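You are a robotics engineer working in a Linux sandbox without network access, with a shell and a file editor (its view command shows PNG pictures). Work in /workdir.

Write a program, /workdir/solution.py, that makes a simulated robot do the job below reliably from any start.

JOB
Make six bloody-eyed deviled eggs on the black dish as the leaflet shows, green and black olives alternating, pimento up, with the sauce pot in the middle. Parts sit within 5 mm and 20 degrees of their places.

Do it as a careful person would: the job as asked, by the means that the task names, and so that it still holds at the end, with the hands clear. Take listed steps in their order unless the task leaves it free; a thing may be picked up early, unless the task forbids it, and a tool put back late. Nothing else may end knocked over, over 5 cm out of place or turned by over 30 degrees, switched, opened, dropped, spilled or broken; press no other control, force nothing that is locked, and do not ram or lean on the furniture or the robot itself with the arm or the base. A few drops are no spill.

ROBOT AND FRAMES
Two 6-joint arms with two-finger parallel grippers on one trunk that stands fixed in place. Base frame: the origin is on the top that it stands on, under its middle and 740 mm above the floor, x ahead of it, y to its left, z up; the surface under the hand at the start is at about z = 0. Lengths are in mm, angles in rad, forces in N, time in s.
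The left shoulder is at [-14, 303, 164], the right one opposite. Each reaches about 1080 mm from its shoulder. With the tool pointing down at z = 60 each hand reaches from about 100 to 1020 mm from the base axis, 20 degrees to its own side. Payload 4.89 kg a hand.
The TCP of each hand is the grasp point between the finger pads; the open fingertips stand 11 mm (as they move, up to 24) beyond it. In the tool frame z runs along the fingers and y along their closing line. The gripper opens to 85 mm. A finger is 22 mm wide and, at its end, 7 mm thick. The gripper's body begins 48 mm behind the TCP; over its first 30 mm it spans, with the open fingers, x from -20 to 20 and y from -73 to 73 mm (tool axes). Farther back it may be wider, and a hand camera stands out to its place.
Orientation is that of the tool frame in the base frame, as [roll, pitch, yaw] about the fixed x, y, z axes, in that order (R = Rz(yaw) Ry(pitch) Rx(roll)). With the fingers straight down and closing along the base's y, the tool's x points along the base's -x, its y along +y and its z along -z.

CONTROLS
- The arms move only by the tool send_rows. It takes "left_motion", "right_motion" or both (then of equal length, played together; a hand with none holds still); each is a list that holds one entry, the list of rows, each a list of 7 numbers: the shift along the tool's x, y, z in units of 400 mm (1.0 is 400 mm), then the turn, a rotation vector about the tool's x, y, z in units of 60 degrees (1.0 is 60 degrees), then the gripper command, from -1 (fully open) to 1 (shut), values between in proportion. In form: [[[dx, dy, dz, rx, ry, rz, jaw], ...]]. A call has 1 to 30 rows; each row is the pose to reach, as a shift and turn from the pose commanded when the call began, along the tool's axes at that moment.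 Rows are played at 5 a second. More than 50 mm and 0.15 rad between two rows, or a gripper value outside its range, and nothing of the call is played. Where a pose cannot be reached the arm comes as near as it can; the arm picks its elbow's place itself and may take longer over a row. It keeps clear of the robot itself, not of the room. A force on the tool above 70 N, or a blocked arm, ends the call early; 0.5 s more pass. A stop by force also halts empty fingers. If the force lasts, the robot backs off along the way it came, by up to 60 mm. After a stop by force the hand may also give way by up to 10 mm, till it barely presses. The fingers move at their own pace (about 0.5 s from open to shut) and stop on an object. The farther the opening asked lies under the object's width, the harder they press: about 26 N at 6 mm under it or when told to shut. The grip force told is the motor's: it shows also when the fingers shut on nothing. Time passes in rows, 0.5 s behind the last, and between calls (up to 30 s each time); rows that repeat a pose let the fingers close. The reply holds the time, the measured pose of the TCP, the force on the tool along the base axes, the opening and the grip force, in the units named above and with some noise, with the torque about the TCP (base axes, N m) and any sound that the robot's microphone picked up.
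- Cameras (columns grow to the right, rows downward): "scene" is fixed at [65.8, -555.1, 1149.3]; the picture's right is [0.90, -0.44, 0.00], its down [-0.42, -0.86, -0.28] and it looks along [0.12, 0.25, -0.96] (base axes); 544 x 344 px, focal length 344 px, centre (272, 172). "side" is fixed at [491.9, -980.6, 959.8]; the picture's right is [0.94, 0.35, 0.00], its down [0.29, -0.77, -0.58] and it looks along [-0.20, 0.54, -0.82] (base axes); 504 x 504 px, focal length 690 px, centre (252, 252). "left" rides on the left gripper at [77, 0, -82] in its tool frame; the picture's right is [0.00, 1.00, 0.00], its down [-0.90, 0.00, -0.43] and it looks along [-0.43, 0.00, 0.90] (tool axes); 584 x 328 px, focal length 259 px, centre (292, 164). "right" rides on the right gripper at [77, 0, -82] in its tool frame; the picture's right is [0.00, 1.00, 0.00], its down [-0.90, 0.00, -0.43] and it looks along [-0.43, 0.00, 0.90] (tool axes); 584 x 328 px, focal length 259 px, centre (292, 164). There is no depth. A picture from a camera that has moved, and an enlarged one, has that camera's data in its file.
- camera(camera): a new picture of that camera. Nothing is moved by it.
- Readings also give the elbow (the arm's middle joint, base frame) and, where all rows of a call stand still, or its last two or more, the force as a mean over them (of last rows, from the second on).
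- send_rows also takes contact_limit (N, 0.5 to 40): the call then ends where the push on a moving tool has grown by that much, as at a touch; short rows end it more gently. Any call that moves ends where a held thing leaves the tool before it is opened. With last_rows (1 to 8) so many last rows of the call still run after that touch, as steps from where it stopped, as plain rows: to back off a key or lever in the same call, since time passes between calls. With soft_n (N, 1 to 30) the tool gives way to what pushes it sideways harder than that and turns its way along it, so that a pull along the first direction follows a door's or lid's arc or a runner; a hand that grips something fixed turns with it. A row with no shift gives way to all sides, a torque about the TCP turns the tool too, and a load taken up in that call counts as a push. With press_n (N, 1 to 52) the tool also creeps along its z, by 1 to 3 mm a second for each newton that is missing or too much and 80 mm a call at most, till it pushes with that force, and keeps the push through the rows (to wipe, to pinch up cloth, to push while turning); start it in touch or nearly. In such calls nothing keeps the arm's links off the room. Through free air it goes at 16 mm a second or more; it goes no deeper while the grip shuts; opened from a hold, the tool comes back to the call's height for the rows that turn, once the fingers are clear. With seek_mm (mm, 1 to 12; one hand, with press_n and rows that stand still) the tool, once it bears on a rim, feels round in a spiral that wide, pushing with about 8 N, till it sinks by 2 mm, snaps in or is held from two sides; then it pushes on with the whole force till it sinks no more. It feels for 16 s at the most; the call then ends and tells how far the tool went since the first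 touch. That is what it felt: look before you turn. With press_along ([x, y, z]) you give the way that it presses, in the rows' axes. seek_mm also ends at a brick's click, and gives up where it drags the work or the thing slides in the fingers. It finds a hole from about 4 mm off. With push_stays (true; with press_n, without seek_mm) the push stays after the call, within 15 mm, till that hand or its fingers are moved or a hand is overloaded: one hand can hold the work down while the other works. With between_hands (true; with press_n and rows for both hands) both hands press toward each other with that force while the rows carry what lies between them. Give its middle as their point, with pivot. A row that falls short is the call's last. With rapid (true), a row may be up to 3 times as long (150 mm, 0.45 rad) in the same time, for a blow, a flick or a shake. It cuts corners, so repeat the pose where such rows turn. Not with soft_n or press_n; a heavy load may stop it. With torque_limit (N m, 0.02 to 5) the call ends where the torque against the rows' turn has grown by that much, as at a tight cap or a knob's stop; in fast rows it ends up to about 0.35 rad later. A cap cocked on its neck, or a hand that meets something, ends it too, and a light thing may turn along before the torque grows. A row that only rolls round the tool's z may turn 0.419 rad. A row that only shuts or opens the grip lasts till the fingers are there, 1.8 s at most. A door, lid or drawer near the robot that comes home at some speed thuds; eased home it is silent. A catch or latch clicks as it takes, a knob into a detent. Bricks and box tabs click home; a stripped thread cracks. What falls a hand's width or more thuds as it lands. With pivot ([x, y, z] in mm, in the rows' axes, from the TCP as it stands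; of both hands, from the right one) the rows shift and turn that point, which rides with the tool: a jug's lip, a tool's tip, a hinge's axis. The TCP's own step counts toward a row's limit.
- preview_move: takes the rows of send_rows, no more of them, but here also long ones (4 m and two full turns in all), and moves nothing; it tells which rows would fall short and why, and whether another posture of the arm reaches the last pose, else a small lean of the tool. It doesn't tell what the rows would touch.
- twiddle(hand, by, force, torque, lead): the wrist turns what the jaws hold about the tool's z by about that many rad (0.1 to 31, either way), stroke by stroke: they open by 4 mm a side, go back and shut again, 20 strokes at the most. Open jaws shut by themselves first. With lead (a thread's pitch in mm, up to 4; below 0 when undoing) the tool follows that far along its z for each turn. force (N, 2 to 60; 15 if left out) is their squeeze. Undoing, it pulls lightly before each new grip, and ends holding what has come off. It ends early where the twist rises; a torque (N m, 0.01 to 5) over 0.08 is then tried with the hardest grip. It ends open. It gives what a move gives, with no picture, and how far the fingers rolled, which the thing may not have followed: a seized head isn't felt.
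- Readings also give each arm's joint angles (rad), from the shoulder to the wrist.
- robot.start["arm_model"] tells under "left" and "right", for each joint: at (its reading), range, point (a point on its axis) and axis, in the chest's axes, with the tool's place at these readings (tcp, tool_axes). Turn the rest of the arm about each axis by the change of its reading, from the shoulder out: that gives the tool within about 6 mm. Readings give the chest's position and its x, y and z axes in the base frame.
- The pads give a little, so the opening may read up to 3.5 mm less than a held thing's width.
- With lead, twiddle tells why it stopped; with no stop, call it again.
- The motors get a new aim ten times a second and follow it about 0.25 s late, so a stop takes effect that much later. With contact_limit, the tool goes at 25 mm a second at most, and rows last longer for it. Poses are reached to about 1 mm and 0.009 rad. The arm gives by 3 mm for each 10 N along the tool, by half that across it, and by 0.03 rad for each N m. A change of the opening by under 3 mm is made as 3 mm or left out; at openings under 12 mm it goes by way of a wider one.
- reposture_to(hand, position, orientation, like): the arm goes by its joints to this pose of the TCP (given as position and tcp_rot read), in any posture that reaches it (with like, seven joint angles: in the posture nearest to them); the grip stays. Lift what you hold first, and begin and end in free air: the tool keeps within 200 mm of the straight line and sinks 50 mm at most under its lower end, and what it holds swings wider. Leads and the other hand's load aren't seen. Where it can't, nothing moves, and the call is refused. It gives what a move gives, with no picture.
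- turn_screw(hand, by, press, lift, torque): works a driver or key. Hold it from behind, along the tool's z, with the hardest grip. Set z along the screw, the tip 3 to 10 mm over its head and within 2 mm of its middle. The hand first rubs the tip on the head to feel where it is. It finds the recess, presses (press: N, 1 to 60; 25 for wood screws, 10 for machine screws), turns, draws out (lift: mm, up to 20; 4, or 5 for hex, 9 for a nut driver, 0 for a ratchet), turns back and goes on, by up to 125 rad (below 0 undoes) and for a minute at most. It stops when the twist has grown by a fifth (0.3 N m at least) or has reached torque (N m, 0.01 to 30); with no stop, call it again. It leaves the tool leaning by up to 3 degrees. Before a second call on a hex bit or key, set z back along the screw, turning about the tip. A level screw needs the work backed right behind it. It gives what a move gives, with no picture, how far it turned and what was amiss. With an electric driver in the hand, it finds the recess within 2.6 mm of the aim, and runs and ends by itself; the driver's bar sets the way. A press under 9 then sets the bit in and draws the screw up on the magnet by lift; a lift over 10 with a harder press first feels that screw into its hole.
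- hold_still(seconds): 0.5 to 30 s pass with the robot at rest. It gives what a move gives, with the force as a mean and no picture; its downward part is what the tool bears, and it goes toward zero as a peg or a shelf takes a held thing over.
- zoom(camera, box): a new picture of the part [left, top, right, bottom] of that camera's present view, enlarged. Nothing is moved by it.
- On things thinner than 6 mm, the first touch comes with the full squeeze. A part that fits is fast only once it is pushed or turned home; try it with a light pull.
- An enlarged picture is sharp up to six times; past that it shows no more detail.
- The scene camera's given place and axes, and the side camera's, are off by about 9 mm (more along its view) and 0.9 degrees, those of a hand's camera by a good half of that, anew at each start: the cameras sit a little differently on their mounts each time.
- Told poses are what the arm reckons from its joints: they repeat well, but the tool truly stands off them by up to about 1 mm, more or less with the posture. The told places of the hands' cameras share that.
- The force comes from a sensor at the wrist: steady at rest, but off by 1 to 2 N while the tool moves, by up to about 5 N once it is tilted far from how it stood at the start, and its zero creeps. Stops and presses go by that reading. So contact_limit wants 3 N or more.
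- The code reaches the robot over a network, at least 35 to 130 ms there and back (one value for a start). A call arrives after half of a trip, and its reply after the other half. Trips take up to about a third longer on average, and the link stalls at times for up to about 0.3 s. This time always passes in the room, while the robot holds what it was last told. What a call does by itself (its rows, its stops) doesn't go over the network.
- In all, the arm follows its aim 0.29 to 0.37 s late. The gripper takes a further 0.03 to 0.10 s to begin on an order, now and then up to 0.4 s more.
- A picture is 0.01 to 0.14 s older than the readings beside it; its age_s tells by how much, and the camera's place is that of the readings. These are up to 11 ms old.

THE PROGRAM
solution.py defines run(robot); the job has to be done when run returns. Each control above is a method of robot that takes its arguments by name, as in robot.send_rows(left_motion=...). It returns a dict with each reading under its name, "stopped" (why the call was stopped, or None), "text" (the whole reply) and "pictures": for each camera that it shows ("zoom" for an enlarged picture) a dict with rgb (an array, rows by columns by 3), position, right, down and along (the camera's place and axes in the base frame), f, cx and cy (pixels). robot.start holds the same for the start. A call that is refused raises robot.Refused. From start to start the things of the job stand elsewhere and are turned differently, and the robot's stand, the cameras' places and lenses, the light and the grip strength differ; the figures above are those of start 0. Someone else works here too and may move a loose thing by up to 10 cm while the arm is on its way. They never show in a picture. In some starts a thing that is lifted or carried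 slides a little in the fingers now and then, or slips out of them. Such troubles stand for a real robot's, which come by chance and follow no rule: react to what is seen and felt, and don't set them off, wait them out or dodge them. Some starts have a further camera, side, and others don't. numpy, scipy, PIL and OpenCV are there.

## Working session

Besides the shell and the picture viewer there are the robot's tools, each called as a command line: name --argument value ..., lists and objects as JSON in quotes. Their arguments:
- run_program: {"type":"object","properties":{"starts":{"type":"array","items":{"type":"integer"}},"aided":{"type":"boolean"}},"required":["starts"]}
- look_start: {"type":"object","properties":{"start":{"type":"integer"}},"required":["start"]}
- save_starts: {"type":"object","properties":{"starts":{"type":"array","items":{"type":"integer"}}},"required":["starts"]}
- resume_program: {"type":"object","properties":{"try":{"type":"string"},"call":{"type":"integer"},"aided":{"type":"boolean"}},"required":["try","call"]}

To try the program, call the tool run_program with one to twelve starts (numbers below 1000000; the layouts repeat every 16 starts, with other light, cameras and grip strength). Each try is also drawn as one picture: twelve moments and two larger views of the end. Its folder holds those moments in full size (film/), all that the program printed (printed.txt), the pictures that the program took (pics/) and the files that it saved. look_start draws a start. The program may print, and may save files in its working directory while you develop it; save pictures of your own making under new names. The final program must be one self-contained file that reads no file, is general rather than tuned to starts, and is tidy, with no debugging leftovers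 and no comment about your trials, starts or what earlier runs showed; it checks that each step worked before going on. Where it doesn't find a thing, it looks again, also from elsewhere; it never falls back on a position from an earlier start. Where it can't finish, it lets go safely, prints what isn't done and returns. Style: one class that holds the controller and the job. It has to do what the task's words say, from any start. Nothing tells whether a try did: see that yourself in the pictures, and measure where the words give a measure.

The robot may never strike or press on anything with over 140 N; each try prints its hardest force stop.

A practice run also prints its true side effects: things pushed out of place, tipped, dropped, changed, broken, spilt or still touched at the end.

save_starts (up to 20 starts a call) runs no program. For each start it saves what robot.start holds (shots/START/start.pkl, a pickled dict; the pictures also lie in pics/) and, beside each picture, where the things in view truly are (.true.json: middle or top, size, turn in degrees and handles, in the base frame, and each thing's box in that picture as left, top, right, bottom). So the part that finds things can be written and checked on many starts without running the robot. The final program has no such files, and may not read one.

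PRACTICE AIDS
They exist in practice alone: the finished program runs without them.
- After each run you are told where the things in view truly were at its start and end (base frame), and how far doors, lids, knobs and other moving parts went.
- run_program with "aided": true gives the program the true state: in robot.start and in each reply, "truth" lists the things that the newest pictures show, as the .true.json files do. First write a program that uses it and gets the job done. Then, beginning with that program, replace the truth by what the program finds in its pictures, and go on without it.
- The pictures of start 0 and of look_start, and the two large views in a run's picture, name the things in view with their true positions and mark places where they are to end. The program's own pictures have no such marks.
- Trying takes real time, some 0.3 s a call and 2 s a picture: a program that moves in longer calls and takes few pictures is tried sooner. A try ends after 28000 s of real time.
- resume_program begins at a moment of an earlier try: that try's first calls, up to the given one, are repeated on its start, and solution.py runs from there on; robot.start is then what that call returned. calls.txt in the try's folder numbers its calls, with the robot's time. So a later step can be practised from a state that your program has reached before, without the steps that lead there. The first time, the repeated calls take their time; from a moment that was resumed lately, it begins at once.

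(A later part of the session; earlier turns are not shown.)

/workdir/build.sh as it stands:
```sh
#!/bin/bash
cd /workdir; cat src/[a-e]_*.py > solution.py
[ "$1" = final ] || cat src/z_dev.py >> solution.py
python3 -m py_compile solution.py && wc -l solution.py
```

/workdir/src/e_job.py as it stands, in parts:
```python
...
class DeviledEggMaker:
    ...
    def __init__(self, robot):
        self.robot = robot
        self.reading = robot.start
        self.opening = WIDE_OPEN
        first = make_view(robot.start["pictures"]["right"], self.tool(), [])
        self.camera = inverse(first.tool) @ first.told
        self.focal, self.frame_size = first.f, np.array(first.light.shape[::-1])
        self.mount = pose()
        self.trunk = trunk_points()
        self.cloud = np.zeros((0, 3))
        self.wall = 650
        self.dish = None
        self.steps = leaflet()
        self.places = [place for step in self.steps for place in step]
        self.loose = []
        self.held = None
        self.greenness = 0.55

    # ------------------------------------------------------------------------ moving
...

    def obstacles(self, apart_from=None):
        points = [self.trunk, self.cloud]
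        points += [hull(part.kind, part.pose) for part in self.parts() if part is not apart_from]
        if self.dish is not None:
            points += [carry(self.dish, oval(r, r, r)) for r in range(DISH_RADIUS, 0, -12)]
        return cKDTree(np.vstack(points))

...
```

```bash
cd /workdir && sed -n 331,800p src/e_job.py; cat src/z_dev.py; cat runs/011_start0/log.txt; cat lib.py
```

```text
            frame, _ = fit(close, DISH_RIM, frame, slack, (8, 5, 3, 2))
            yaw = max(np.radians(np.arange(-180, 180, 2)), key=lambda yaw: agreement(
                trace_all(close, outlines[2:], frame @ turn(z=former + yaw), 2)) - 0.03 * abs(yaw))
            frame, agreed = fit(close, outlines, frame @ turn(z=former + yaw), slack)
            if agreed > 0.5:
                return self.set_dish(frame)
        raise RuntimeError("the dish is not to be seen")

    def take_stock(self, offset=(0, 0, 0)):
        """Finds the dish, the loose parts and the obstacles all over the table."""
        pairs = self.survey(offset)
        views = singly(pairs)
        if self.dish is None:
            views = views + self.calibrate(views)
        self.find_dish(views, TABLE_MIDDLE, TABLE_RADIUS)
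        self.loose = []
        self.discover(views, TABLE_MIDDLE, TABLE_RADIUS)
        self.cloud = self.cloud[:0]
        self.map_obstacles(pairs, TABLE_MIDDLE, TABLE_RADIUS + 150)

    def search(self, frame):
        """Looks for missing parts round where one was last."""
        point = np.r_[frame[:2, 3], 20]
        self.discover(singly(self.look_round(point, 300)), point[:2], 220)

    def examine(self, part):
        """Measures a loose part from close by."""
        kind = part.kind
        pairs = self.look_round(part.pose[:3, 3], 170)
        part.views = singly(pairs)
        frame, agreed = measure(part.views, kind, part.pose, 0.75)
        if agreed < 0.6:
            self.lose_sight(part)
        part.pose = levelled(kind, frame)
        self.map_obstacles(pairs, frame[:2, 3], 100)

    def lose_sight(self, part):
        self.loose.remove(part)
        self.search(part.pose)
        raise RuntimeError(f"the {part.kind.name} was not where it had been")

    def lose_hold(self):
        part, self.held = self.held, None
        self.clue = self.tool()
        raise RuntimeError(f"the {part.kind.name} slipped out")

    # ------------------------------------------------------------------------ planning

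    def burden(self, tool, opening, obstacles):
        """How awkward it is to work at a pose; infinite where it is not possible."""
        arm = posture(tool)
        if arm is None or posture(shift(z=HOVER) @ tool) is None:
            return np.inf
        room = clearance(tool, hand_boxes(opening), obstacles, self.wall, working=True)
        if room < 2.5:
            return np.inf
        return 0.12 * abs(arm.roll + 0.4) + 2 * ramp(-room, -12, -2) ** 2 + 0.3 * ramp(-arm.spare, -0.05, 0)

    def best_setting(self, kind, seat, held_by, width, obstacles):
        """How best to turn a part on its seat, with the tool at held_by: the burden and the angle."""
        angles = (0, np.pi) if kind is EGG else np.radians(np.arange(0, 360, 15))
        return min((self.burden(seat @ turn(z=angle) @ held_by, width + 8, obstacles), angle) for angle in angles)

    def best_grip(self, part, seat):
        """The grip that suits both taking a part and setting it on a seat: its cost and itself."""
        obstacles = self.obstacles(apart_from=part)
        settings, best = {}, (np.inf, None)
        for grip in grips(part.kind):
            if grip.cost >= best[0]:
                break
            if grip.family not in settings:
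                settings[grip.family] = self.best_setting(part.kind, seat, grip.tool, grip.width, obstacles)[0]
            cost = grip.cost + settings[grip.family]
            if cost < best[0]:
                cost += self.burden(part.pose @ grip.tool, grip.width + 11, obstacles)
                best = min(best, (cost, grip), key=lambda entry: entry[0])
        return best

    def choose(self, place):
        """The loose part for a place: one that lies on the dish, else a handy one near the arm."""
        fitting = [part for part in self.loose if part.kind is place.kind and part.colour == place.colour]
        fitting.sort(key=lambda part: radius(part.pose))
        stray = [part for part in fitting if gap(part.pose, self.dish) < DISH_RADIUS]
        if stray or place.kind is not EGG:
            return (stray + fitting + [None])[0]
        return min(fitting, key=lambda part: self.best_grip(part, self.dish @ place.frame)[0], default=None)

    # ------------------------------------------------------------------------ handling

    def pick(self, part, grip):
        kind = part.kind
        self.opening = grip.width + 11
        tool = part.pose @ grip.tool
        away = unit(UP - tool[:3, 1] * tool[2, 1])
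        self.travel(pose(HOVER * away) @ tool)
        view = self.picture(part.pose[:3, 3], kind.size[0] + 30)
        outlines = kind.rim + kind.hollow
        frame, _ = fit(part.views + [view], outlines, part.pose, (2, 2, 2, 0.05, 0.05, 0.1), (2, 1.2, 1))
        if agreement(trace_all([view], outlines, frame, 1.5)) < 0.4:
            self.lose_sight(part)
        part.pose = levelled(kind, frame)
        tool = part.pose @ grip.tool
        self.move(pose((kind.depth + 7) * away) @ tool)
        if self.lower(tool, 3.5) > 3:
            raise RuntimeError(f"the fingers met something at the {kind.name}")
        self.squeeze(kind, grip.width)
        self.loose.remove(part)
        part.hold, part.width = inverse(self.tool()) @ part.pose, grip.width
        part.hold[1, 3] = 0
        self.held = part
        self.move(shift(z=HOVER) @ self.tool(), 15)

    def squeeze(self, kind, width):
        """Shuts the fingers no harder than it takes to hold soft food."""
        for more in (0, 0.7, 1.4, 2.1):
            self.set_opening(width - kind.squeeze - more)
            if self.reading["right_grasp_force"] > 2.5:
                return
            self.set_opening(width + 4)
        raise RuntimeError(f"the fingers found no {kind.name}")

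    def check_hold(self):
        """Measures how the part lies between the fingers."""
        part, tool = self.held, self.tool()
        kind, expected = part.kind, tool @ part.hold
        view = self.picture(expected[:3, 3], kind.size[0] + 25, past_load=False)
        frame, agreed = fit([view], kind.rim + kind.hollow, expected, (2, 2, 2, 0.1, 0.1, 0.1), (5, 4, 3, 2, 1.2, 1))
        if agreed > 0.5:
            part.hold = inverse(tool) @ frame

    def check_seat(self, place):
        """Measures the dish and the hollow that the part is to go into; gives the part's pose there."""
        view = self.picture()
        frame, agreed = fit([view], self.dish_outlines(), self.dish, (3, 3, 0.3, 1e-3, 1e-3, 0.05))
        if agreed < 0.4:
            self.find_dish(singly(self.look_round(self.dish[:3, 3], 380)), self.dish[:2, 3], 200)
            return None
        self.set_dish(frame)
        support, seat = place.below.part, self.dish @ place.frame
        if support:
            kind = support.kind
            frame, agreed = fit([view], kind.rim + kind.hollow, support.pose, (2, 2, 0.3, 0.02, 0.02, 0.05))
            if agreed < 0.5:
                raise RuntimeError(f"the {kind.name} on the dish does not look right")
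            seat[:2, 3] = frame[:2, 3]
        return seat

    def set_down(self, place):
        part, seat = self.held, None
        for _ in range(3):
            aim = self.dish @ place.frame
            burden, angle = self.best_setting(part.kind, aim, inverse(part.hold), part.width, self.obstacles())
            if burden == np.inf:
                break
            tool = aim @ turn(z=angle) @ inverse(part.hold)
            self.travel(self.before(tool))
            self.check_hold()
            seat = self.check_seat(place)
            if seat is not None:
                break
        if seat is None:
            raise RuntimeError(f"the {part.kind.name} cannot be brought to its place")
        tool = seat @ turn(z=angle) @ inverse(part.hold)
        self.move(shift(z=30) @ tool)
        self.release_at(tool)

    def before(self, tool):
        """A pose over a working pose, from which the camera sees past the held part."""
        obstacles, behind = self.obstacles(), unit(tool[:3, 0] * (1, 1, 0))
        for back, rise in ((32, HOVER), (32, 70), (15, 70), (15, 110), (0, 110)):
            over = pose(rise * UP - back * behind) @ tool
            if self.is_free(over, obstacles):
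                return over
        return shift(z=HOVER) @ tool

    def release_at(self, tool):
        part = self.held
        self.move(shift(z=13) @ tool)
        self.lower(shift(z=0.5) @ tool, 1.6)
        part.pose, self.held = self.tool() @ part.hold, None
        self.loose.append(part)
        self.set_opening(part.width + 8)
        self.move(shift(z=70) @ self.tool())

    def sits(self, place, frame):
        """Whether a part at a pose is well within what its place allows."""
        error = inverse(self.dish @ place.frame) @ frame
        askew = abs(np.sin(heading(error))) if place.kind is EGG else 0
        return np.linalg.norm(error[:3, 3]) < 3.5 and np.hypot(slant(error), askew) < 0.22

    def confirm(self, place, part):
        """Books a part as done if it sits in its place; if not, it stays loose."""
        kind = part.kind
        view = self.picture(part.pose[:3, 3], kind.size[0] + 40)
        frame, agreed = fit([view], kind.rim + kind.hollow, part.pose, (3, 3, 1, 0.1, 0.1, 0.1))
        part.pose = frame
        if agreed < 0.65 or not self.sits(place, frame):
            self.examine(part)
            if not self.sits(place, part.pose):
                raise RuntimeError(f"the {kind.name} does not sit right")
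        self.loose.remove(part)
        part.seat, place.part = inverse(self.dish) @ part.pose, part

    def fill(self, place):
        part = self.choose(place)
        if part is None:
            self.take_stock((-30, 40, 20))
            raise RuntimeError(f"a {place.kind.name} was missing")
        self.examine(part)
        _, grip = self.best_grip(part, self.dish @ place.frame)
        if grip is None:
            raise RuntimeError(f"the {part.kind.name} cannot be gripped")
        self.pick(part, grip)
        self.set_down(place)
        self.confirm(place, part)

    def next_place(self):
        """The empty place of the earliest step that is nearest to the arm."""
        for step in self.steps:
            empty = [place for place in step if not place.part]
            if empty:
                return min(empty, key=lambda place: radius(self.dish @ place.frame))
        return None

    def recover(self):
        """Empties the hand and lifts it."""
        if self.held:
            tool = self.held.pose @ inverse(self.held.hold)
            self.travel(shift(z=HOVER) @ tool)
            self.release_at(tool)
        if self.tool()[2, 3] < 100:
            self.set_opening(self.opening + 8)
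            self.move(shift(z=60) @ self.tool())
        if getattr(self, "clue", None) is not None:
            clue, self.clue = self.clue, None
            self.search(clue)

    def make(self):
        self.make_room()
        setbacks, troubled = 0, False
        while setbacks < 8:
            try:
                if troubled:
                    troubled = False
                    self.recover()
                if self.dish is None:
                    self.take_stock()
                place = self.next_place()
                if place is None:
                    break
                self.fill(place)
            except (RuntimeError, self.robot.Refused) as trouble:
                print("Setback:", trouble)
                setbacks, troubled = setbacks + 1, True
        self.move(shift(z=100) @ self.tool())
        for place in self.places:
            if not place.part:
                print(f"Not done: a {place.colour} {place.kind.name} is not in its place")


def run(robot):
    DeviledEggMaker(robot).make()


# ---- development logging (not part of the final program)
import sys as _sys, time as _time, pickle as _pickle, traceback as _tb
np.set_printoptions(precision=2, suppress=True, linewidth=220)
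_LOG = open("log.txt", "w"); _PICS = []; _ME = []
def _log(*a): print("[%5.1f]" % (_ME[0].reading["time"] if _ME else 0), *a, file=_LOG, flush=True)
def _p(T): return "(%.1f %.1f %.1f | yaw %.0f tilt %.1f)" % (*T[:3, 3], np.degrees(heading(T)), np.degrees(slant(T)))
def _t(T): return "(%.1f %.1f %.1f | yaw %.0f tilt %.0f)" % (*T[:3, 3], np.degrees(np.arctan2(-T[0, 1], T[1, 1])), 180 - np.degrees(slant(T)))
def _truth(kind, T):
    L = [t for t in (_ME[0].truth or []) if kind.name.split()[-1] in t["name"]]
    if not L: return ""
    c = carry(T, [0, 0, -kind.size[2] / 2]); t = min(L, key=lambda t: np.linalg.norm(c - t["centre"]))
    d = c - t["centre"]
    return "  TRUE err %s yaw %s tilt %s %s" % (np.round(d, 1), t["yaw"], t["tilt"], t["name"][:5]) if np.linalg.norm(d) < 25 else "  TRUE ?"
def _wrap(name, after=None, before=None):
    inner = getattr(DeviledEggMaker, name, None)
    if inner is None: return
    def outer(self, *a, **k):
        if before: before(self, *a, **k)
        r = inner(self, *a, **k)
        if after: after(self, r, *a, **k)
        return r
    setattr(DeviledEggMaker, name, outer)
_fit, _FITS = fit, []
def fit(*a, **k):
    r = _fit(*a, **k); _FITS.append(r); del _FITS[:-30]; return r
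_measure = measure
def measure(*a, **k):
    r = _measure(*a, **k); _FITS.append(r); return r
_solve = solve_mount
def solve_mount(s, p):
    r = _solve(s, p); _log("mount", len(s), untwist(r[0]) * [1, 1, 1, 57.3, 57.3, 57.3], "miss %.2f" % r[1]); return r
_make_view = make_view
def make_view(picture, tool, hidden):
    if _ME:
        _PICS.append(dict(picture, tool=tool, hidden=hidden, time=_ME[0].reading["time"], mount=_ME[0].mount, by=[f.name for f in _tb.extract_stack() if f.name not in ("outer", "picture", "make_view", "stereo_pair", "look_round")][-2:]))
    return _make_view(picture, tool, hidden)
def print(*a, _print=print, **k):
    if "file" not in k:
        _log("!!", *a, "pic", len(_PICS), [f.name for f in _tb.extract_tb(_sys.exc_info()[2]) if f.name != "outer"], _t(_ME[0].tool()) if _sys.exc_info()[2] else "")
    if "file" in k or not str(a[0]).startswith("Not done"): _print(*a, **k)
def _after_play(s, r, path, *a, **k):
    s.truth = s.reading.get("truth") or s.truth
    if s.reading["stopped"] and not k: _log("  stopped:", s.reading["stopped"], _t(s.tool()))
    for line in s.reading["text"].splitlines():
        if any(w in line for w in ("sound", "heard", "thud", "click", "slid")): _log("  text:", line)
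_wrap("play", _after_play)
def _parts(s, *a, **k):
    for p in s.loose: _log("   loose", p.kind.name, p.colour, _p(p.pose), "%.2f" % getattr(p, "tint", 0), _truth(p.kind, p.pose))
_wrap("take_stock", lambda s, r, *a, **k: (_parts(s), _log("cloud", len(s.cloud), "wall", s.wall, "cpu %.0f" % _time.process_time())))
_wrap("search", lambda s, r, *a, **k: _log("searched", _t(a[0]), "missing", [s.missing(k) for k in (EGG, YOLK, OLIVE, POT)], "last", [(p.kind.name, p.colour, _p(p.pose)) for p in s.loose[-1:]], "pic", len(_PICS)))
_wrap("find_dish", lambda s, r, *a, **k: _log("dish", _p(s.dish), "%.2f" % _FITS[-1][1], [(t["centre"], t["yaw"]) for t in s.truth or [] if "dish" in t["name"]]))
_wrap("examine", lambda s, r, p: _log("examine", p.kind.name, p.colour, _p(_FITS[-1][0]), "%.2f" % _FITS[-1][1], _truth(p.kind, p.pose), "pic", len(_PICS)))
_wrap("lose_sight", None, lambda s, p: _log("  lose_sight", _p(_FITS[-1][0]), "%.2f" % _FITS[-1][1], _truth(p.kind, p.pose), "pic", len(_PICS)))
_wrap("lose_hold", None, lambda s: _log("  lose_hold", _t(s.tool()), s.reading["stopped"], s.reading["right_opening"], s.reading["right_grasp_force"]))
_wrap("pick", None, lambda s, p, g: _log("  grip", _t(p.pose @ g.tool), "w %.1f cost %.2f" % (g.width, g.cost), np.degrees(g.family[0]).round(), g.family[1]))
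_wrap("lower", lambda s, r, *a, **k: _log("  lower short %.1f" % r, "STOP" if s.reading["stopped"] else "", _t(s.tool()), s.reading["right_opening"], s.reading["right_grasp_force"]) if s.reading["stopped"] or s.held else None)
_wrap("squeeze", lambda s, r, *a, **k: _log("  squeeze %.1f" % s.opening, s.reading["right_opening"], s.reading["right_grasp_force"], "last fit %.2f" % _FITS[-1][1]))
def _before_hold(s): s._h = s.held.hold.copy()
_wrap("check_hold", lambda s, r: _log("  hold %.2f" % _FITS[-1][1], untwist(pose(rotation=s._h[:3, :3]) @ inverse(s._h) @ inverse(s.tool()) @ _FITS[-1][0] @ pose(rotation=s._h[:3, :3].T)) * [1, 1, 1, 57.3, 57.3, 57.3], _truth(s.held.kind, s.tool() @ s.held.hold), "pic", len(_PICS)), _before_hold)
_wrap("check_seat", lambda s, r, pl: _log("  seat", r is not None and _p(r), ["%.2f" % f[1] for f in _FITS[-2:]], "dish", _p(s.dish)))
_wrap("confirm", lambda s, r, pl, p: _log("  DONE %.2f" % _FITS[-1][1], _p(inverse(pl.frame) @ p.seat), _truth(p.kind, p.pose), "pic", len(_PICS)))
def run(robot):
    job = DeviledEggMaker(robot); job.truth = robot.start.get("truth"); _ME.append(job)
    try: job.make()
    except Exception: _tb.print_exc(file=_LOG); _LOG.flush(); raise
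    finally:
        _log("END cpu %.0f" % _time.process_time())
        _pickle.dump(dict(pics=_PICS, cloud=job.cloud, dish=job.dish), open("data.pkl", "wb"))
[100.6] mount 128 [ 1.87  1.04  0.91  0.58  0.26 -0.2 ] miss 0.23
[100.6] mount 132 [ 1.93  1.13  0.91  0.6   0.25 -0.21] miss 0.24
[115.2] dish (373.4 -307.4 14.9 | yaw -31 tilt 0.1) 0.94 [([373.0, -308.0, 8.0], -91.0)]
[115.2]    loose egg half  (319.2 -126.9 28.2 | yaw 113 tilt 2.2) 0.00   TRUE err [-0.2  0.2 -0.8] yaw 124.0 tilt 0 dyed 
[115.2]    loose egg half  (406.3 -98.9 28.3 | yaw 148 tilt 2.1) 0.00   TRUE ?
[115.2]    loose egg half  (109.0 -263.7 20.5 | yaw 29 tilt 7.1) 0.00   TRUE err [ 1.1 -0.2  0.6] yaw -135.0 tilt 0 dyed 
[115.2]    loose egg half  (232.0 -133.9 28.8 | yaw 99 tilt 0.6) 0.00   TRUE err [ 0.   0.2 -0.2] yaw 114.0 tilt 0 dyed 
[115.2]    loose egg half  (528.6 -70.4 20.4 | yaw 109 tilt 2.8) 0.00   TRUE err [0.1 0.7 0.4] yaw -88.0 tilt 0 dyed 
[115.2]    loose egg half  (99.8 -88.4 20.6 | yaw 60 tilt 3.4) 0.00   TRUE err [ 0.4 -0.4  0.7] yaw 77.0 tilt 0 dyed 
[115.2]    loose yolk  (282.5 -607.9 25.7 | yaw -0 tilt 0.5) 0.00   TRUE ?
[115.2]    loose yolk  (224.6 -612.0 25.6 | yaw -0 tilt 0.9) 0.00   TRUE err [ 1.4  0.  -0.4] yaw -86.0 tilt 0 yolk 
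[115.2]    loose yolk  (278.2 -546.0 25.8 | yaw 0 tilt 1.3) 0.00   TRUE err [ 1.1  0.2 -0.2] yaw -86.0 tilt 0 yolk 
[115.2]    loose yolk  (220.3 -550.0 25.8 | yaw 0 tilt 0.8) 0.00   TRUE err [ 1.1  0.1 -0.2] yaw -86.0 tilt 0 yolk 
[115.2]    loose yolk  (215.9 -488.1 25.6 | yaw 0 tilt 0.8) 0.00   TRUE err [ 0.8  0.  -0.4] yaw -86.0 tilt 0 yolk 
[115.2]    loose yolk  (273.8 -484.1 26.1 | yaw 0 tilt 1.0) 0.00   TRUE err [0.7 0.  0.1] yaw -86.0 tilt 0 yolk 
[115.2]    loose olive green (321.9 -486.6 17.8 | yaw 0 tilt 1.5) 1.07   TRUE err [ 1.1  0.3 -0.2] yaw -86.0 tilt 0 green
[115.2]    loose olive green (371.7 -539.3 17.8 | yaw -0 tilt 2.3) 0.94   TRUE err [ 0.7  0.9 -0.2] yaw -86.0 tilt 0 green
[115.2]    loose olive green (375.8 -595.3 18.3 | yaw 0 tilt 1.3) 0.68   TRUE err [0.6 0.8 0.3] yaw -86.0 tilt 0 green
[115.2]    loose olive black (329.6 -598.3 18.0 | yaw 0 tilt 7.6) 0.25   TRUE err [1.3 0.1 0. ] yaw -86.0 tilt 0 black
[115.2]    loose olive black (367.8 -483.1 17.7 | yaw -0 tilt 6.1) 0.21   TRUE ?
[115.2]    loose olive black (325.6 -542.3 17.8 | yaw 0 tilt 5.3) 0.21   TRUE err [ 1.2  0.6 -0.2] yaw -86.0 tilt 0 black
[115.2]    loose sauce pot  (465.0 -474.0 36.0 | yaw -0 tilt 1.2) 0.00 
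[115.2] cloud 18721 wall 650 cpu 41
[141.9] examine egg half  (232.2 -133.8 28.0 | yaw 114 tilt 0.5) 0.96   TRUE err [ 0.2  0.2 -1. ] yaw 114.0 tilt 0 dyed  pic 42
[141.9]   grip (232.2 -133.8 39.8 | yaw 114 tilt 0) w 42.0 cost 0.00 0.0 0
[149.4]   squeeze 39.1 41.2 4.8 last fit 0.94
Traceback (most recent call last):
  File "solution.py", line 1285, in run
    try: job.make()
         ~~~~~~~~^^
  File "solution.py", line 1208, in make
    self.fill(place)
    ~~~~~~~~~^^^^^^^
  File "solution.py", line 1170, in fill
    self.pick(part, grip)
    ~~~~~~~~~^^^^^^^^^^^^
  File "solution.py", line 1240, in outer
    r = inner(self, *a, **k)
  File "solution.py", line 1064, in pick
    self.loose.remove(part)
    ~~~~~~~~~~~~~~~~~^^^^^^
ValueError: The truth value of an array with more than one element is ambiguous. Use a.any() or a.all()
[149.4] END cpu 42
import glob,pickle,time,sys
for f in sorted(glob.glob('/workdir/src/[a-e]_*.py')): exec(compile(open(f).read(),f,'exec'))
from dev import mosaic
np.set_printoptions(precision=2,suppress=True,linewidth=200)
def data(run): return pickle.load(open(f'/workdir/runs/{run}/data.pkl','rb'))
def view(D,i):
    p=D['pics'][i]; return mount_view(make_view(p,p['tool'],p['hidden']),D['pics'][-1]['mount'])
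def P(T): return "(%.1f %.1f %.1f | yaw %.1f tilt %.1f)" % (*T[:3, 3], np.degrees(heading(T)), np.degrees(slant(T)))
def heightmap(cloud):
    H=np.full((200,280),0.); i=((cloud[:,0]+150)/5).round().astype(int); j=((cloud[:,1]+950)/5).round().astype(int); ok=(i>=0)&(i<200)&(j>=0)&(j<280)
    np.maximum.at(H,(i[ok],j[ok]),cloud[ok,2])
    im=cv2.applyColorMap((np.sqrt(np.clip(H,0,400)/400)*255).astype(np.uint8),cv2.COLORMAP_TURBO)[...,::-1].copy(); im[H<=0]=0
    im[10::20,::2]=60; im[::2,10::20]=60
    return cv2.resize(im,None,fx=2,fy=2,interpolation=0)[::-1,::-1]
def draw(v,lines,T,gain=1):
    im=np.clip(v.rgb*float(gain),0,255).astype(np.uint8)
    for l in lines:
        for u in project(v,carry(T,l.points)): cv2.circle(im,tuple(np.round(u*16).astype(int)),12,(0,255,255),-1,cv2.LINE_AA,4)
    return im
```

```bash
cd /workdir && python3 - <<'E'
import re
p='src/e_job.py'; s=open(p).read()
s=s.replace("self.loose.remove(part)","self.strike(part)")
s=s.replace('''    def obstacles(self, apart_from=None):''','''    def strike(self, part):
        """Takes a part off the list of loose ones."""
        self.loose = [other for other in self.loose if other is not part]

    def obstacles(self, apart_from=None):''')
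s=s.replace("        self.held = None\n        self.greenness","        self.held = None\n        self.clue = None\n        self.greenness")
s=s.replace('getattr(self, "clue", None) is not None','self.clue is not None')
open(p,'w').write(s)
E
./build.sh
```

```text
1294 solution.py
```

run_program --starts '[0]' --aided true

```text
start 0: the program ran to its end; ended at 708 s after 539 calls; force stops 0; side effects: none; picture: runs/012_start0/film.png
truly, at the start (base frame, mm): deviled egg dish middle [373.0, -308.0, 8.0], turned -91.0 degrees; yolk ball middle [215.0, -488.0, 15.0], turned -86.0 degrees; green olive middle [321.0, -487.0, 11.0], turned -86.0 degrees; dyed egg half middle [100.0, -88.0, 10.0], turned 77.0 degrees; yolk ball middle [219.0, -550.0, 15.0], turned -86.0 degrees; black olive middle [325.0, -543.0, 11.0], turned -86.0 degrees; dyed egg half middle [232.0, -134.0, 19.0], turned 114.0 degrees; yolk ball middle [223.0, -612.0, 15.0], turned -86.0 degrees; green olive middle [375.0, -596.0, 11.0], turned -86.0 degrees; dyed egg half middle [319.0, -127.0, 19.0], turned 124.0 degrees; yolk ball middle [273.0, -484.0, 15.0], turned -86.0 degrees; black olive middle [329.0, -599.0, 11.0], turned -86.0 degrees; dyed egg half middle [528.0, -71.0, 10.0], turned -88.0 degrees; yolk ball middle [277.0, -546.0, 15.0], turned -86.0 degrees; green olive middle [371.0, -540.0, 11.0], turned -86.0 degrees; dyed egg half middle [406.0, -99.0, 19.0], turned 134.0 degrees
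truly, at the end (base frame, mm): deviled egg dish middle [373.0, -308.0, 8.0], turned -91.0 degrees; dyed egg half middle [374.0, -239.0, 18.0], turned -91.0 degrees; yolk ball middle [313.0, -341.0, 31.0], turned -45.0 degrees; green olive middle [314.0, -272.0, 44.0], turned -44.0 degrees; dyed egg half middle [314.0, -273.0, 18.0], turned -30.0 degrees; yolk ball middle [314.0, -273.0, 30.0], turned -25.0 degrees; black olive middle [313.0, -341.0, 44.0], turned -14.0 degrees; dyed egg half middle [313.0, -341.0, 18.0], turned 30.0 degrees; yolk ball middle [431.0, -343.0, 30.0], turned -28.0 degrees; green olive middle [433.0, -275.0, 44.0], turned -25.0 degrees; dyed egg half middle [431.0, -343.0, 18.0], turned 148.0 degrees; yolk ball middle [372.0, -376.0, 30.0], turned -61.0 degrees; black olive middle [329.0, -599.0, 11.0], turned -86.0 degrees; dyed egg half middle [372.0, -376.0, 18.0], turned 89.0 degrees; yolk ball middle [374.0, -239.0, 30.0], turned -9.0 degrees; green olive middle [371.0, -376.0, 44.0], turned -106.0 degrees
Setback: the olive cannot be brought to its place
Setback: the olive cannot be gripped
Setback: the olive cannot be gripped
Setback: the olive cannot be gripped
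Setback: the olive cannot be gripped
Setback: the olive cannot be gripped
Setback: the olive cannot be gripped
Setback: the olive cannot be gripped
```

```bash
cd /workdir && tail -n +23 runs/012_start0/log.txt
```

```text
[114.0] cloud 18508 wall 650 cpu 42
[140.9] examine egg half  (232.1 -133.9 28.4 | yaw 114 tilt 0.7) 0.96   TRUE err [ 0.1  0.1 -0.6] yaw 114.0 tilt 0 dyed  pic 41
[140.9]   grip (232.1 -133.9 40.2 | yaw 114 tilt 0) w 42.0 cost 0.00 0.0 0
[148.3]   squeeze 39.1 41.2 4.1 last fit 0.96
[153.1]   hold 0.97 [-1.57 -0.56  0.01  0.52  0.7  -0.01]   TRUE err [1.3 0.  0.2] yaw 30.0 tilt 2 dyed  pic 43
[153.1]   seat (314.0 -340.2 28.0 | yaw -151 tilt 0.1) ['0.97', '0.90'] dish (373.4 -307.2 14.9 | yaw 29 tilt 0.1)
[158.2]   lower short 0.3  (312.8 -340.0 40.6 | yaw 29 tilt 1) 41.2 3.9
[161.3]   DONE 0.85 (0.6 -0.1 0.7 | yaw -179 tilt 0.5)   TRUE err [0.4 0.6 0.7] yaw 30.0 tilt 0 dyed  pic 45
[168.9] examine egg half  (100.4 -88.4 19.8 | yaw 77 tilt 1.0) 0.91   TRUE err [ 0.4 -0.4 -0.2] yaw 77.0 tilt 0 dyed  pic 49
[168.9]   grip (100.4 -88.4 31.6 | yaw 77 tilt 0) w 42.0 cost 0.00 0.0 0
[180.2]   squeeze 39.1 41.2 6.2 last fit 0.91
[185.7]   hold 0.93 [-0.66  0.18  0.09  0.12  0.03  0.75]   TRUE err [1.1 0.1 0.1] yaw -31.0 tilt 1 dyed  pic 51
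[185.7]   seat (315.1 -272.4 27.8 | yaw 149 tilt 0.1) ['0.93', '0.90'] dish (373.4 -307.5 14.7 | yaw 29 tilt 0.1)
[190.8]   lower short 0.1  (314.5 -272.4 39.8 | yaw -30 tilt 1) 41.2 5.6
[193.8]   DONE 0.90 (0.3 0.2 0.7 | yaw -179 tilt 0.4)   TRUE err [0.8 0.6 0.5] yaw -30.0 tilt 0 dyed  pic 53
[205.0] examine egg half  (528.4 -70.9 19.7 | yaw 92 tilt 0.6) 0.94   TRUE err [ 0.4  0.1 -0.3] yaw -88.0 tilt 0 dyed  pic 57
[205.0]   grip (528.4 -70.9 31.5 | yaw 92 tilt 0) w 42.0 cost 0.00 0.0 0
[212.1]   squeeze 39.1 41.2 5.4 last fit 0.92
[224.6]   hold 0.94 [-0.7   0.96  0.6   1.01  0.38  0.1 ]   TRUE err [ 0.4  0.3 -0.4] yaw 89.0 tilt 1 dyed  pic 59
[224.6]   seat (372.3 -375.6 27.9 | yaw -91 tilt 0.1) ['0.94', '0.89'] dish (373.3 -307.6 14.8 | yaw 29 tilt 0.1)
[229.7]   lower short 1.2  (372.1 -375.0 41.4 | yaw -90 tilt 1) 41.2 5.7
[232.8]   DONE 0.93 (-0.4 0.5 1.3 | yaw 1 tilt 0.9)   TRUE err [0.8 1.  1.1] yaw 89.0 tilt 0 dyed  pic 61
[243.1] examine egg half  (109.6 -263.9 19.7 | yaw 45 tilt 0.5) 0.94   TRUE err [ 0.6  0.1 -0.3] yaw -135.0 tilt 0 dyed  pic 65
[243.1]   grip (114.3 -259.2 33.5 | yaw 45 tilt 40) w 42.0 cost 1.40 40.0 0
[250.2]   squeeze 39.1 41.2 6.0 last fit 0.93
[255.1]   hold 0.88 [ 0.32 -0.45  0.77  0.21  0.43 -0.46]   TRUE err [ 0.3  0.5 -1.3] yaw -91.0 tilt 0 dyed  pic 67
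[255.1]   seat (374.3 -239.2 27.8 | yaw 89 tilt 0.1) ['0.88', '0.84'] dish (373.0 -307.2 14.9 | yaw 29 tilt 0.1)
[260.3]   lower short 0.3  (374.3 -231.5 42.9 | yaw 89 tilt 39) 41.2 5.5
[263.4]   DONE 0.88 (0.3 -0.3 0.3 | yaw -0 tilt 0.4)   TRUE err [0.6 0.1 0.1] yaw -91.0 tilt 0 dyed  pic 69
[272.5] examine egg half  (319.3 -127.0 28.0 | yaw 123 tilt 1.0) 0.96   TRUE err [ 0.3  0.  -1. ] yaw 124.0 tilt 0 dyed  pic 73
[272.5]   grip (323.0 -132.6 41.7 | yaw -57 tilt 40) w 42.0 cost 1.40 40.0 0
[283.0]   squeeze 39.1 41.2 5.9 last fit 0.92
[287.6]   hold 0.84 [-0.12  0.11 -0.39 -0.27  0.42 -1.25]   TRUE err [ 0.7  0.6 -1.1] yaw 150.0 tilt 0 dyed  pic 75
[287.6]   seat (432.0 -342.7 28.1 | yaw -31 tilt 0.1) ['0.84', '0.67'] dish (373.8 -307.4 15.1 | yaw 29 tilt 0.1)
[293.1]   lower short 0.2  (437.6 -346.2 42.1 | yaw -32 tilt 40) 41.2 5.9
[296.1]   DONE 0.89 (0.3 -0.0 0.7 | yaw 180 tilt 0.3)   TRUE err [1.2 0.2 0.8] yaw 148.0 tilt 0 dyed  pic 77
[303.2] examine egg half  (406.8 -99.1 28.4 | yaw 135 tilt 0.2) 0.91   TRUE ? pic 81
[303.2]   grip (406.8 -99.1 40.1 | yaw 135 tilt 0) w 42.0 cost 0.00 0.0 0
[315.0]   squeeze 39.1 41.2 5.5 last fit 0.89
[322.3]   hold 0.95 [-1.97 -0.55 -0.25 -0.1   0.7   1.32]   TRUE ? pic 83
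[322.3]   seat (432.8 -274.5 28.3 | yaw 29 tilt 0.1) ['0.95', '0.94'] dish (373.3 -307.5 15.4 | yaw 29 tilt 0.1)
[327.3]   lower short 0.5  (431.3 -275.1 40.4 | yaw 30 tilt 0) 41.2 5.8
[330.4]   DONE 0.84 (-0.1 -0.1 0.3 | yaw 0 tilt 0.7)   TRUE ? pic 85
[337.8] examine yolk  (215.9 -487.9 25.5 | yaw 0 tilt 0.7) 0.92   TRUE err [ 0.9  0.1 -0.5] yaw -86.0 tilt 0 yolk  pic 89
[337.8]   grip (218.9 -488.7 39.2 | yaw -15 tilt 26) w 29.0 cost 0.91 26.0 0
[346.4]   squeeze 26.1 27.9 5.3 last fit 0.91
[350.8]   hold 0.98 [-0.01 -0.24 -0.12  0.09 -0.38  0.04]   TRUE err [ 0.6  0.2 -0.4] yaw -45.0 tilt 1 yolk  pic 91
[350.8]   seat (313.5 -340.5 42.8 | yaw -151 tilt 0.1) ['0.80', '0.89'] dish (372.7 -307.4 15.7 | yaw 29 tilt 0.1)
[355.9]   lower short 0.6  (317.3 -338.3 57.5 | yaw 30 tilt 26) 27.2 4.9
[359.0]   DONE 0.98 (0.2 -0.2 0.5 | yaw -165 tilt 1.2)   TRUE err [0.3 0.4 1.3] yaw -45.0 tilt 2 yolk  pic 93
[365.4] examine yolk  (220.2 -549.7 25.7 | yaw -0 tilt 1.5) 0.93   TRUE err [ 1.2  0.3 -0.3] yaw -86.0 tilt 0 yolk  pic 97
[365.4]   grip (221.0 -550.2 39.2 | yaw -30 tilt 18) w 29.0 cost 0.63 18.0 0
[374.0]   squeeze 26.1 27.9 4.6 last fit 0.94
[379.9]   hold 0.86 [-0.14 -0.17 -0.46 -0.05 -0.5  -0.02]   TRUE err [0.8 0.9 0.3] yaw -25.0 tilt 1 yolk  pic 99
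[379.9]   seat (314.9 -272.3 42.5 | yaw 149 tilt 0.1) ['0.74', '0.90'] dish (373.0 -306.9 15.4 | yaw 29 tilt 0.1)
[385.1]   lower short 0.6  (315.3 -271.9 56.7 | yaw 29 tilt 19) 27.9 4.8
[388.1]   DONE 0.93 (0.0 0.4 0.9 | yaw -90 tilt 1.3)   TRUE err [0.2 0.4 2.4] yaw -25.0 tilt 2 yolk  pic 101
[394.3] examine yolk  (273.9 -483.9 26.1 | yaw 0 tilt 1.5) 0.94   TRUE err [0.9 0.1 0.1] yaw -86.0 tilt 0 yolk  pic 105
[394.3]   grip (274.2 -484.0 38.8 | yaw -15 tilt 9) w 29.0 cost 0.31 9.0 0
[403.1]   squeeze 26.1 27.6 3.4 last fit 0.93
[407.2]   hold 0.89 [ 0.1  -0.25 -0.18 -0.1  -0.91 -0.01]   TRUE err [ 0.8 -0.1 -0.6] yaw -59.0 tilt 0 yolk  pic 107
[407.2]   seat (372.7 -375.5 42.5 | yaw -91 tilt 0.1) ['0.83', '0.87'] dish (373.3 -307.7 15.4 | yaw 29 tilt 0.1)
[412.3]   lower short 0.3  (373.3 -374.9 55.6 | yaw 14 tilt 10) 27.6 3.4
[415.3]   DONE 0.96 (-0.1 0.1 0.3 | yaw 120 tilt 0.1)   TRUE err [0.3 0.4 1.8] yaw -61.0 tilt 0 yolk  pic 109
[421.8] examine yolk  (278.0 -545.8 26.0 | yaw 0 tilt 0.8) 0.95   TRUE err [ 1.   0.2 -0. ] yaw -86.0 tilt 0 yolk  pic 113
[421.8]   grip (278.3 -546.0 38.6 | yaw -45 tilt 9) w 29.0 cost 0.31 9.0 0
[429.9]   squeeze 26.1 27.9 6.4 last fit 0.93
[435.9]   hold 0.86 [-0.17 -0.21 -0.03 -0.4   0.03 -0.07]   TRUE err [0.9 0.2 0.2] yaw -10.0 tilt 1 yolk  pic 115
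[435.9]   seat (374.9 -239.0 42.4 | yaw 89 tilt 0.2) ['0.79', '0.86'] dish (373.4 -307.0 15.4 | yaw 29 tilt 0.2)
[440.9]   lower short 0.6  (374.6 -238.2 55.8 | yaw 29 tilt 10) 27.9 6.4
[444.0]   DONE 0.92 (0.0 -0.3 0.4 | yaw -15 tilt 1.8)   TRUE err [ 0.6 -0.   1.7] yaw -9.0 tilt 2 yolk  pic 117
[452.0] examine yolk  (224.6 -611.3 26.3 | yaw 0 tilt 1.8) 0.91   TRUE err [1.6 0.7 0.3] yaw -86.0 tilt 0 yolk  pic 121
[452.0]   grip (224.9 -611.6 39.0 | yaw -45 tilt 9) w 29.0 cost 0.31 9.0 0
[461.1]   squeeze 26.1 27.9 7.1 last fit 0.90
[467.0]   hold 0.86 [-0.23 -0.67  0.32 -0.36 -0.27 -0.06]   TRUE err [ 0.7 -0.4 -0.5] yaw -27.0 tilt 1 yolk  pic 123
[467.0]   seat (431.9 -343.1 42.2 | yaw -31 tilt 0.2) ['0.83', '0.86'] dish (373.7 -308.0 15.4 | yaw 29 tilt 0.2)
[472.1]   lower short 0.3  (432.0 -342.4 55.4 | yaw 14 tilt 9) 27.9 6.5
[475.1]   DONE 0.95 (-0.5 -0.6 0.2 | yaw 90 tilt 0.6)   TRUE err [ 0.4 -0.   1.5] yaw -28.0 tilt 1 yolk  pic 125
[482.3] examine yolk  (282.5 -607.7 25.7 | yaw -0 tilt 2.0) 0.92   TRUE ? pic 129
[482.3]   grip (282.5 -607.7 37.0 | yaw -45 tilt 0) w 29.0 cost 0.00 0.0 0
[491.0]   squeeze 26.1 27.9 6.3 last fit 0.91
[497.1]   hold 0.86 [ 0.31 -0.46  0.19 -0.04 -0.61 -0.  ]   TRUE ? pic 131
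[497.1]   seat (433.1 -274.5 42.3 | yaw 29 tilt 0.1) ['0.87', '0.76'] dish (373.3 -307.3 15.5 | yaw 29 tilt 0.1)
[502.2]   lower short 0.5  (432.6 -273.9 54.0 | yaw 30 tilt 1) 27.9 6.0
[505.2]   DONE 0.93 (0.5 -0.2 0.4 | yaw 45 tilt 2.6)   TRUE ? pic 133
[512.0] examine olive green (322.1 -486.7 18.0 | yaw -0 tilt 3.1) 0.89   TRUE err [ 1.1  0.3 -0. ] yaw -86.0 tilt 0 green pic 137
[512.0]   grip (322.1 -486.7 34.3 | yaw -15 tilt 0) w 18.0 cost 0.00 0.0 0
[519.4]   squeeze 16.0 17.6 4.9 last fit 0.90
[524.0]   hold 0.98 [ 0.3  -0.54  0.17 -0.08  0.   -0.  ]   TRUE err [ 0.4 -0.2 -0.5] yaw -42.0 tilt 0 green pic 139
[524.0]   seat (314.6 -272.6 51.3 | yaw 149 tilt 0.2) ['0.77', '0.95'] dish (373.1 -307.2 15.2 | yaw 29 tilt 0.2)
[529.1]   lower short 0.6  (314.9 -271.6 68.6 | yaw 29 tilt 0) 17.2 5.4
[532.1]   DONE 0.88 (0.1 0.4 0.7 | yaw -105 tilt 0.7)   TRUE err [ 0.6 -0.6  1. ] yaw -44.0 tilt 2 green pic 141
[538.7] examine olive green (372.0 -539.5 17.6 | yaw 0 tilt 3.2) 0.87   TRUE err [ 1.   0.5 -0.4] yaw -86.0 tilt 0 green pic 145
[538.7]   grip (372.0 -539.5 34.0 | yaw 15 tilt 0) w 18.0 cost 0.00 0.0 0
[545.6]   squeeze 16.0 17.6 3.7 last fit 0.89
[549.6]   hold 0.96 [-0.01 -0.12 -0.33 -0.18 -0.87  0.  ]   TRUE err [1.1 0.7 0.1] yaw -107.0 tilt 0 green pic 147
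[549.6]   seat (372.6 -375.5 51.4 | yaw -91 tilt 0.2) ['0.79', '0.95'] dish (373.4 -307.6 15.4 | yaw 29 tilt 0.2)
[554.7]   lower short 0.7  (373.0 -375.7 68.3 | yaw -1 tilt 1) 17.2 2.1
[557.9]   DONE 0.86 (0.3 -0.9 1.0 | yaw 75 tilt 0.4)   TRUE err [0.5 0.2 1.4] yaw -106.0 tilt 0 green pic 149
[564.4] examine olive green (375.8 -595.2 17.8 | yaw 0 tilt 3.6) 0.87   TRUE err [ 0.8  0.8 -0.2] yaw -86.0 tilt 0 green pic 153
[564.4]   grip (375.8 -595.2 34.2 | yaw -30 tilt 0) w 18.0 cost 0.00 0.0 0
[572.3]   squeeze 16.0 17.6 5.6 last fit 0.88
[577.6]   hold 0.98 [ 0.17 -0.53  0.05 -0.23 -0.6  -0.  ]   TRUE err [ 0.9  0.1 -0.6] yaw -26.0 tilt 1 green pic 155
[577.6]   seat (433.6 -274.2 51.4 | yaw 29 tilt 0.2) ['0.84', '0.96'] dish (373.3 -307.2 15.5 | yaw 29 tilt 0.2)
[582.7]   lower short 0.2  (433.8 -273.7 68.3 | yaw 29 tilt 1) 17.6 5.8
[585.9]   DONE 0.88 (0.8 -0.5 0.6 | yaw 30 tilt 2.0)   TRUE err [0.6 0.6 1. ] yaw -25.0 tilt 3 green pic 157
[592.7] examine olive black (326.9 -542.2 18.4 | yaw 1 tilt 17.7) 0.78   TRUE err [-0.1  0.   0.7] yaw -86.0 tilt 0 black pic 161
[592.7]   grip (331.6 -540.5 34.0 | yaw -73 tilt 18) w 18.0 cost 0.00 0.0 0
[601.8]   squeeze 16.0 18.5 6.0 last fit 0.70
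[603.5] !! Setback: the olive cannot be brought to its place pic 162 ['make', 'fill', 'set_down'] (331.3 -540.2 78.7 | yaw -72 tilt 17)
[608.4]   lower short 0.4  (331.2 -541.2 33.7 | yaw -72 tilt 17) 18.5 6.1
[618.0] examine olive black (325.8 -542.8 17.6 | yaw 2 tilt 3.8) 0.83   TRUE err [ 0.8  0.2 -0.4] yaw -86.0 tilt 0 black pic 166
[618.0]   grip (325.8 -542.8 33.9 | yaw -58 tilt 0) w 18.0 cost 0.00 0.0 0
[624.9]   squeeze 16.0 17.6 4.2 last fit 0.83
[629.7]   hold 0.83 [-0.17 -0.15 -0.24 -0.28  0.32  0.  ]   TRUE err [1.  0.3 0.3] yaw -14.0 tilt 0 black pic 168
[629.7]   seat (313.1 -340.4 51.4 | yaw -151 tilt 0.2) ['0.76', '0.99'] dish (373.2 -307.4 15.3 | yaw 29 tilt 0.2)
[635.0]   lower short 0.4  (313.3 -340.0 67.6 | yaw 14 tilt 0) 17.6 4.6
[638.0]   DONE 0.96 (1.0 -0.3 0.3 | yaw -135 tilt 2.8)   TRUE err [0.2 0.5 0.8] yaw -14.0 tilt 2 black pic 170
[644.0] examine olive black (368.9 -483.4 18.2 | yaw 1 tilt 17.6) 0.78   TRUE ? pic 174
[644.0] !! Setback: the olive cannot be gripped pic 174 ['make', 'fill'] (418.6 -529.2 91.9 | yaw 23 tilt 0)
[654.1] examine olive black (368.8 -483.4 18.3 | yaw 1 tilt 17.5) 0.78   TRUE ? pic 178
[654.1] !! Setback: the olive cannot be gripped pic 178 ['make', 'fill'] (371.0 -414.4 92.7 | yaw 23 tilt 0)
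[664.4] examine olive black (368.6 -483.4 18.6 | yaw 1 tilt 15.3) 0.76   TRUE ? pic 182
[664.4] !! Setback: the olive cannot be gripped pic 182 ['make', 'fill'] (420.5 -529.7 92.2 | yaw 23 tilt 0)
[674.5] examine olive black (368.9 -483.6 18.8 | yaw 7 tilt 19.4) 0.78   TRUE ? pic 186
[674.5] !! Setback: the olive cannot be gripped pic 186 ['make', 'fill'] (370.4 -413.6 94.0 | yaw 23 tilt 0)
[685.0] examine olive black (368.7 -483.2 17.9 | yaw 7 tilt 15.4) 0.76   TRUE ? pic 190
[685.0] !! Setback: the olive cannot be gripped pic 190 ['make', 'fill'] (419.4 -530.3 93.0 | yaw 23 tilt 0)
[695.2] examine olive black (368.5 -483.2 18.1 | yaw 8 tilt 15.0) 0.76   TRUE ? pic 194
[695.2] !! Setback: the olive cannot be gripped pic 194 ['make', 'fill'] (370.6 -414.0 92.4 | yaw 23 tilt 0)
[705.0] examine olive black (369.0 -483.4 18.0 | yaw 9 tilt 19.6) 0.79   TRUE ? pic 198
[705.0] !! Setback: the olive cannot be gripped pic 198 ['make', 'fill'] (418.6 -529.9 92.4 | yaw 23 tilt 0)
[708.4] !! Not done: a black olive is not in its place pic 198 [] 
[708.4] !! Not done: a black olive is not in its place pic 198 [] 
[708.4] !! Not done: a  sauce pot is not in its place pic 198 [] 
[708.4] END cpu 78
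```

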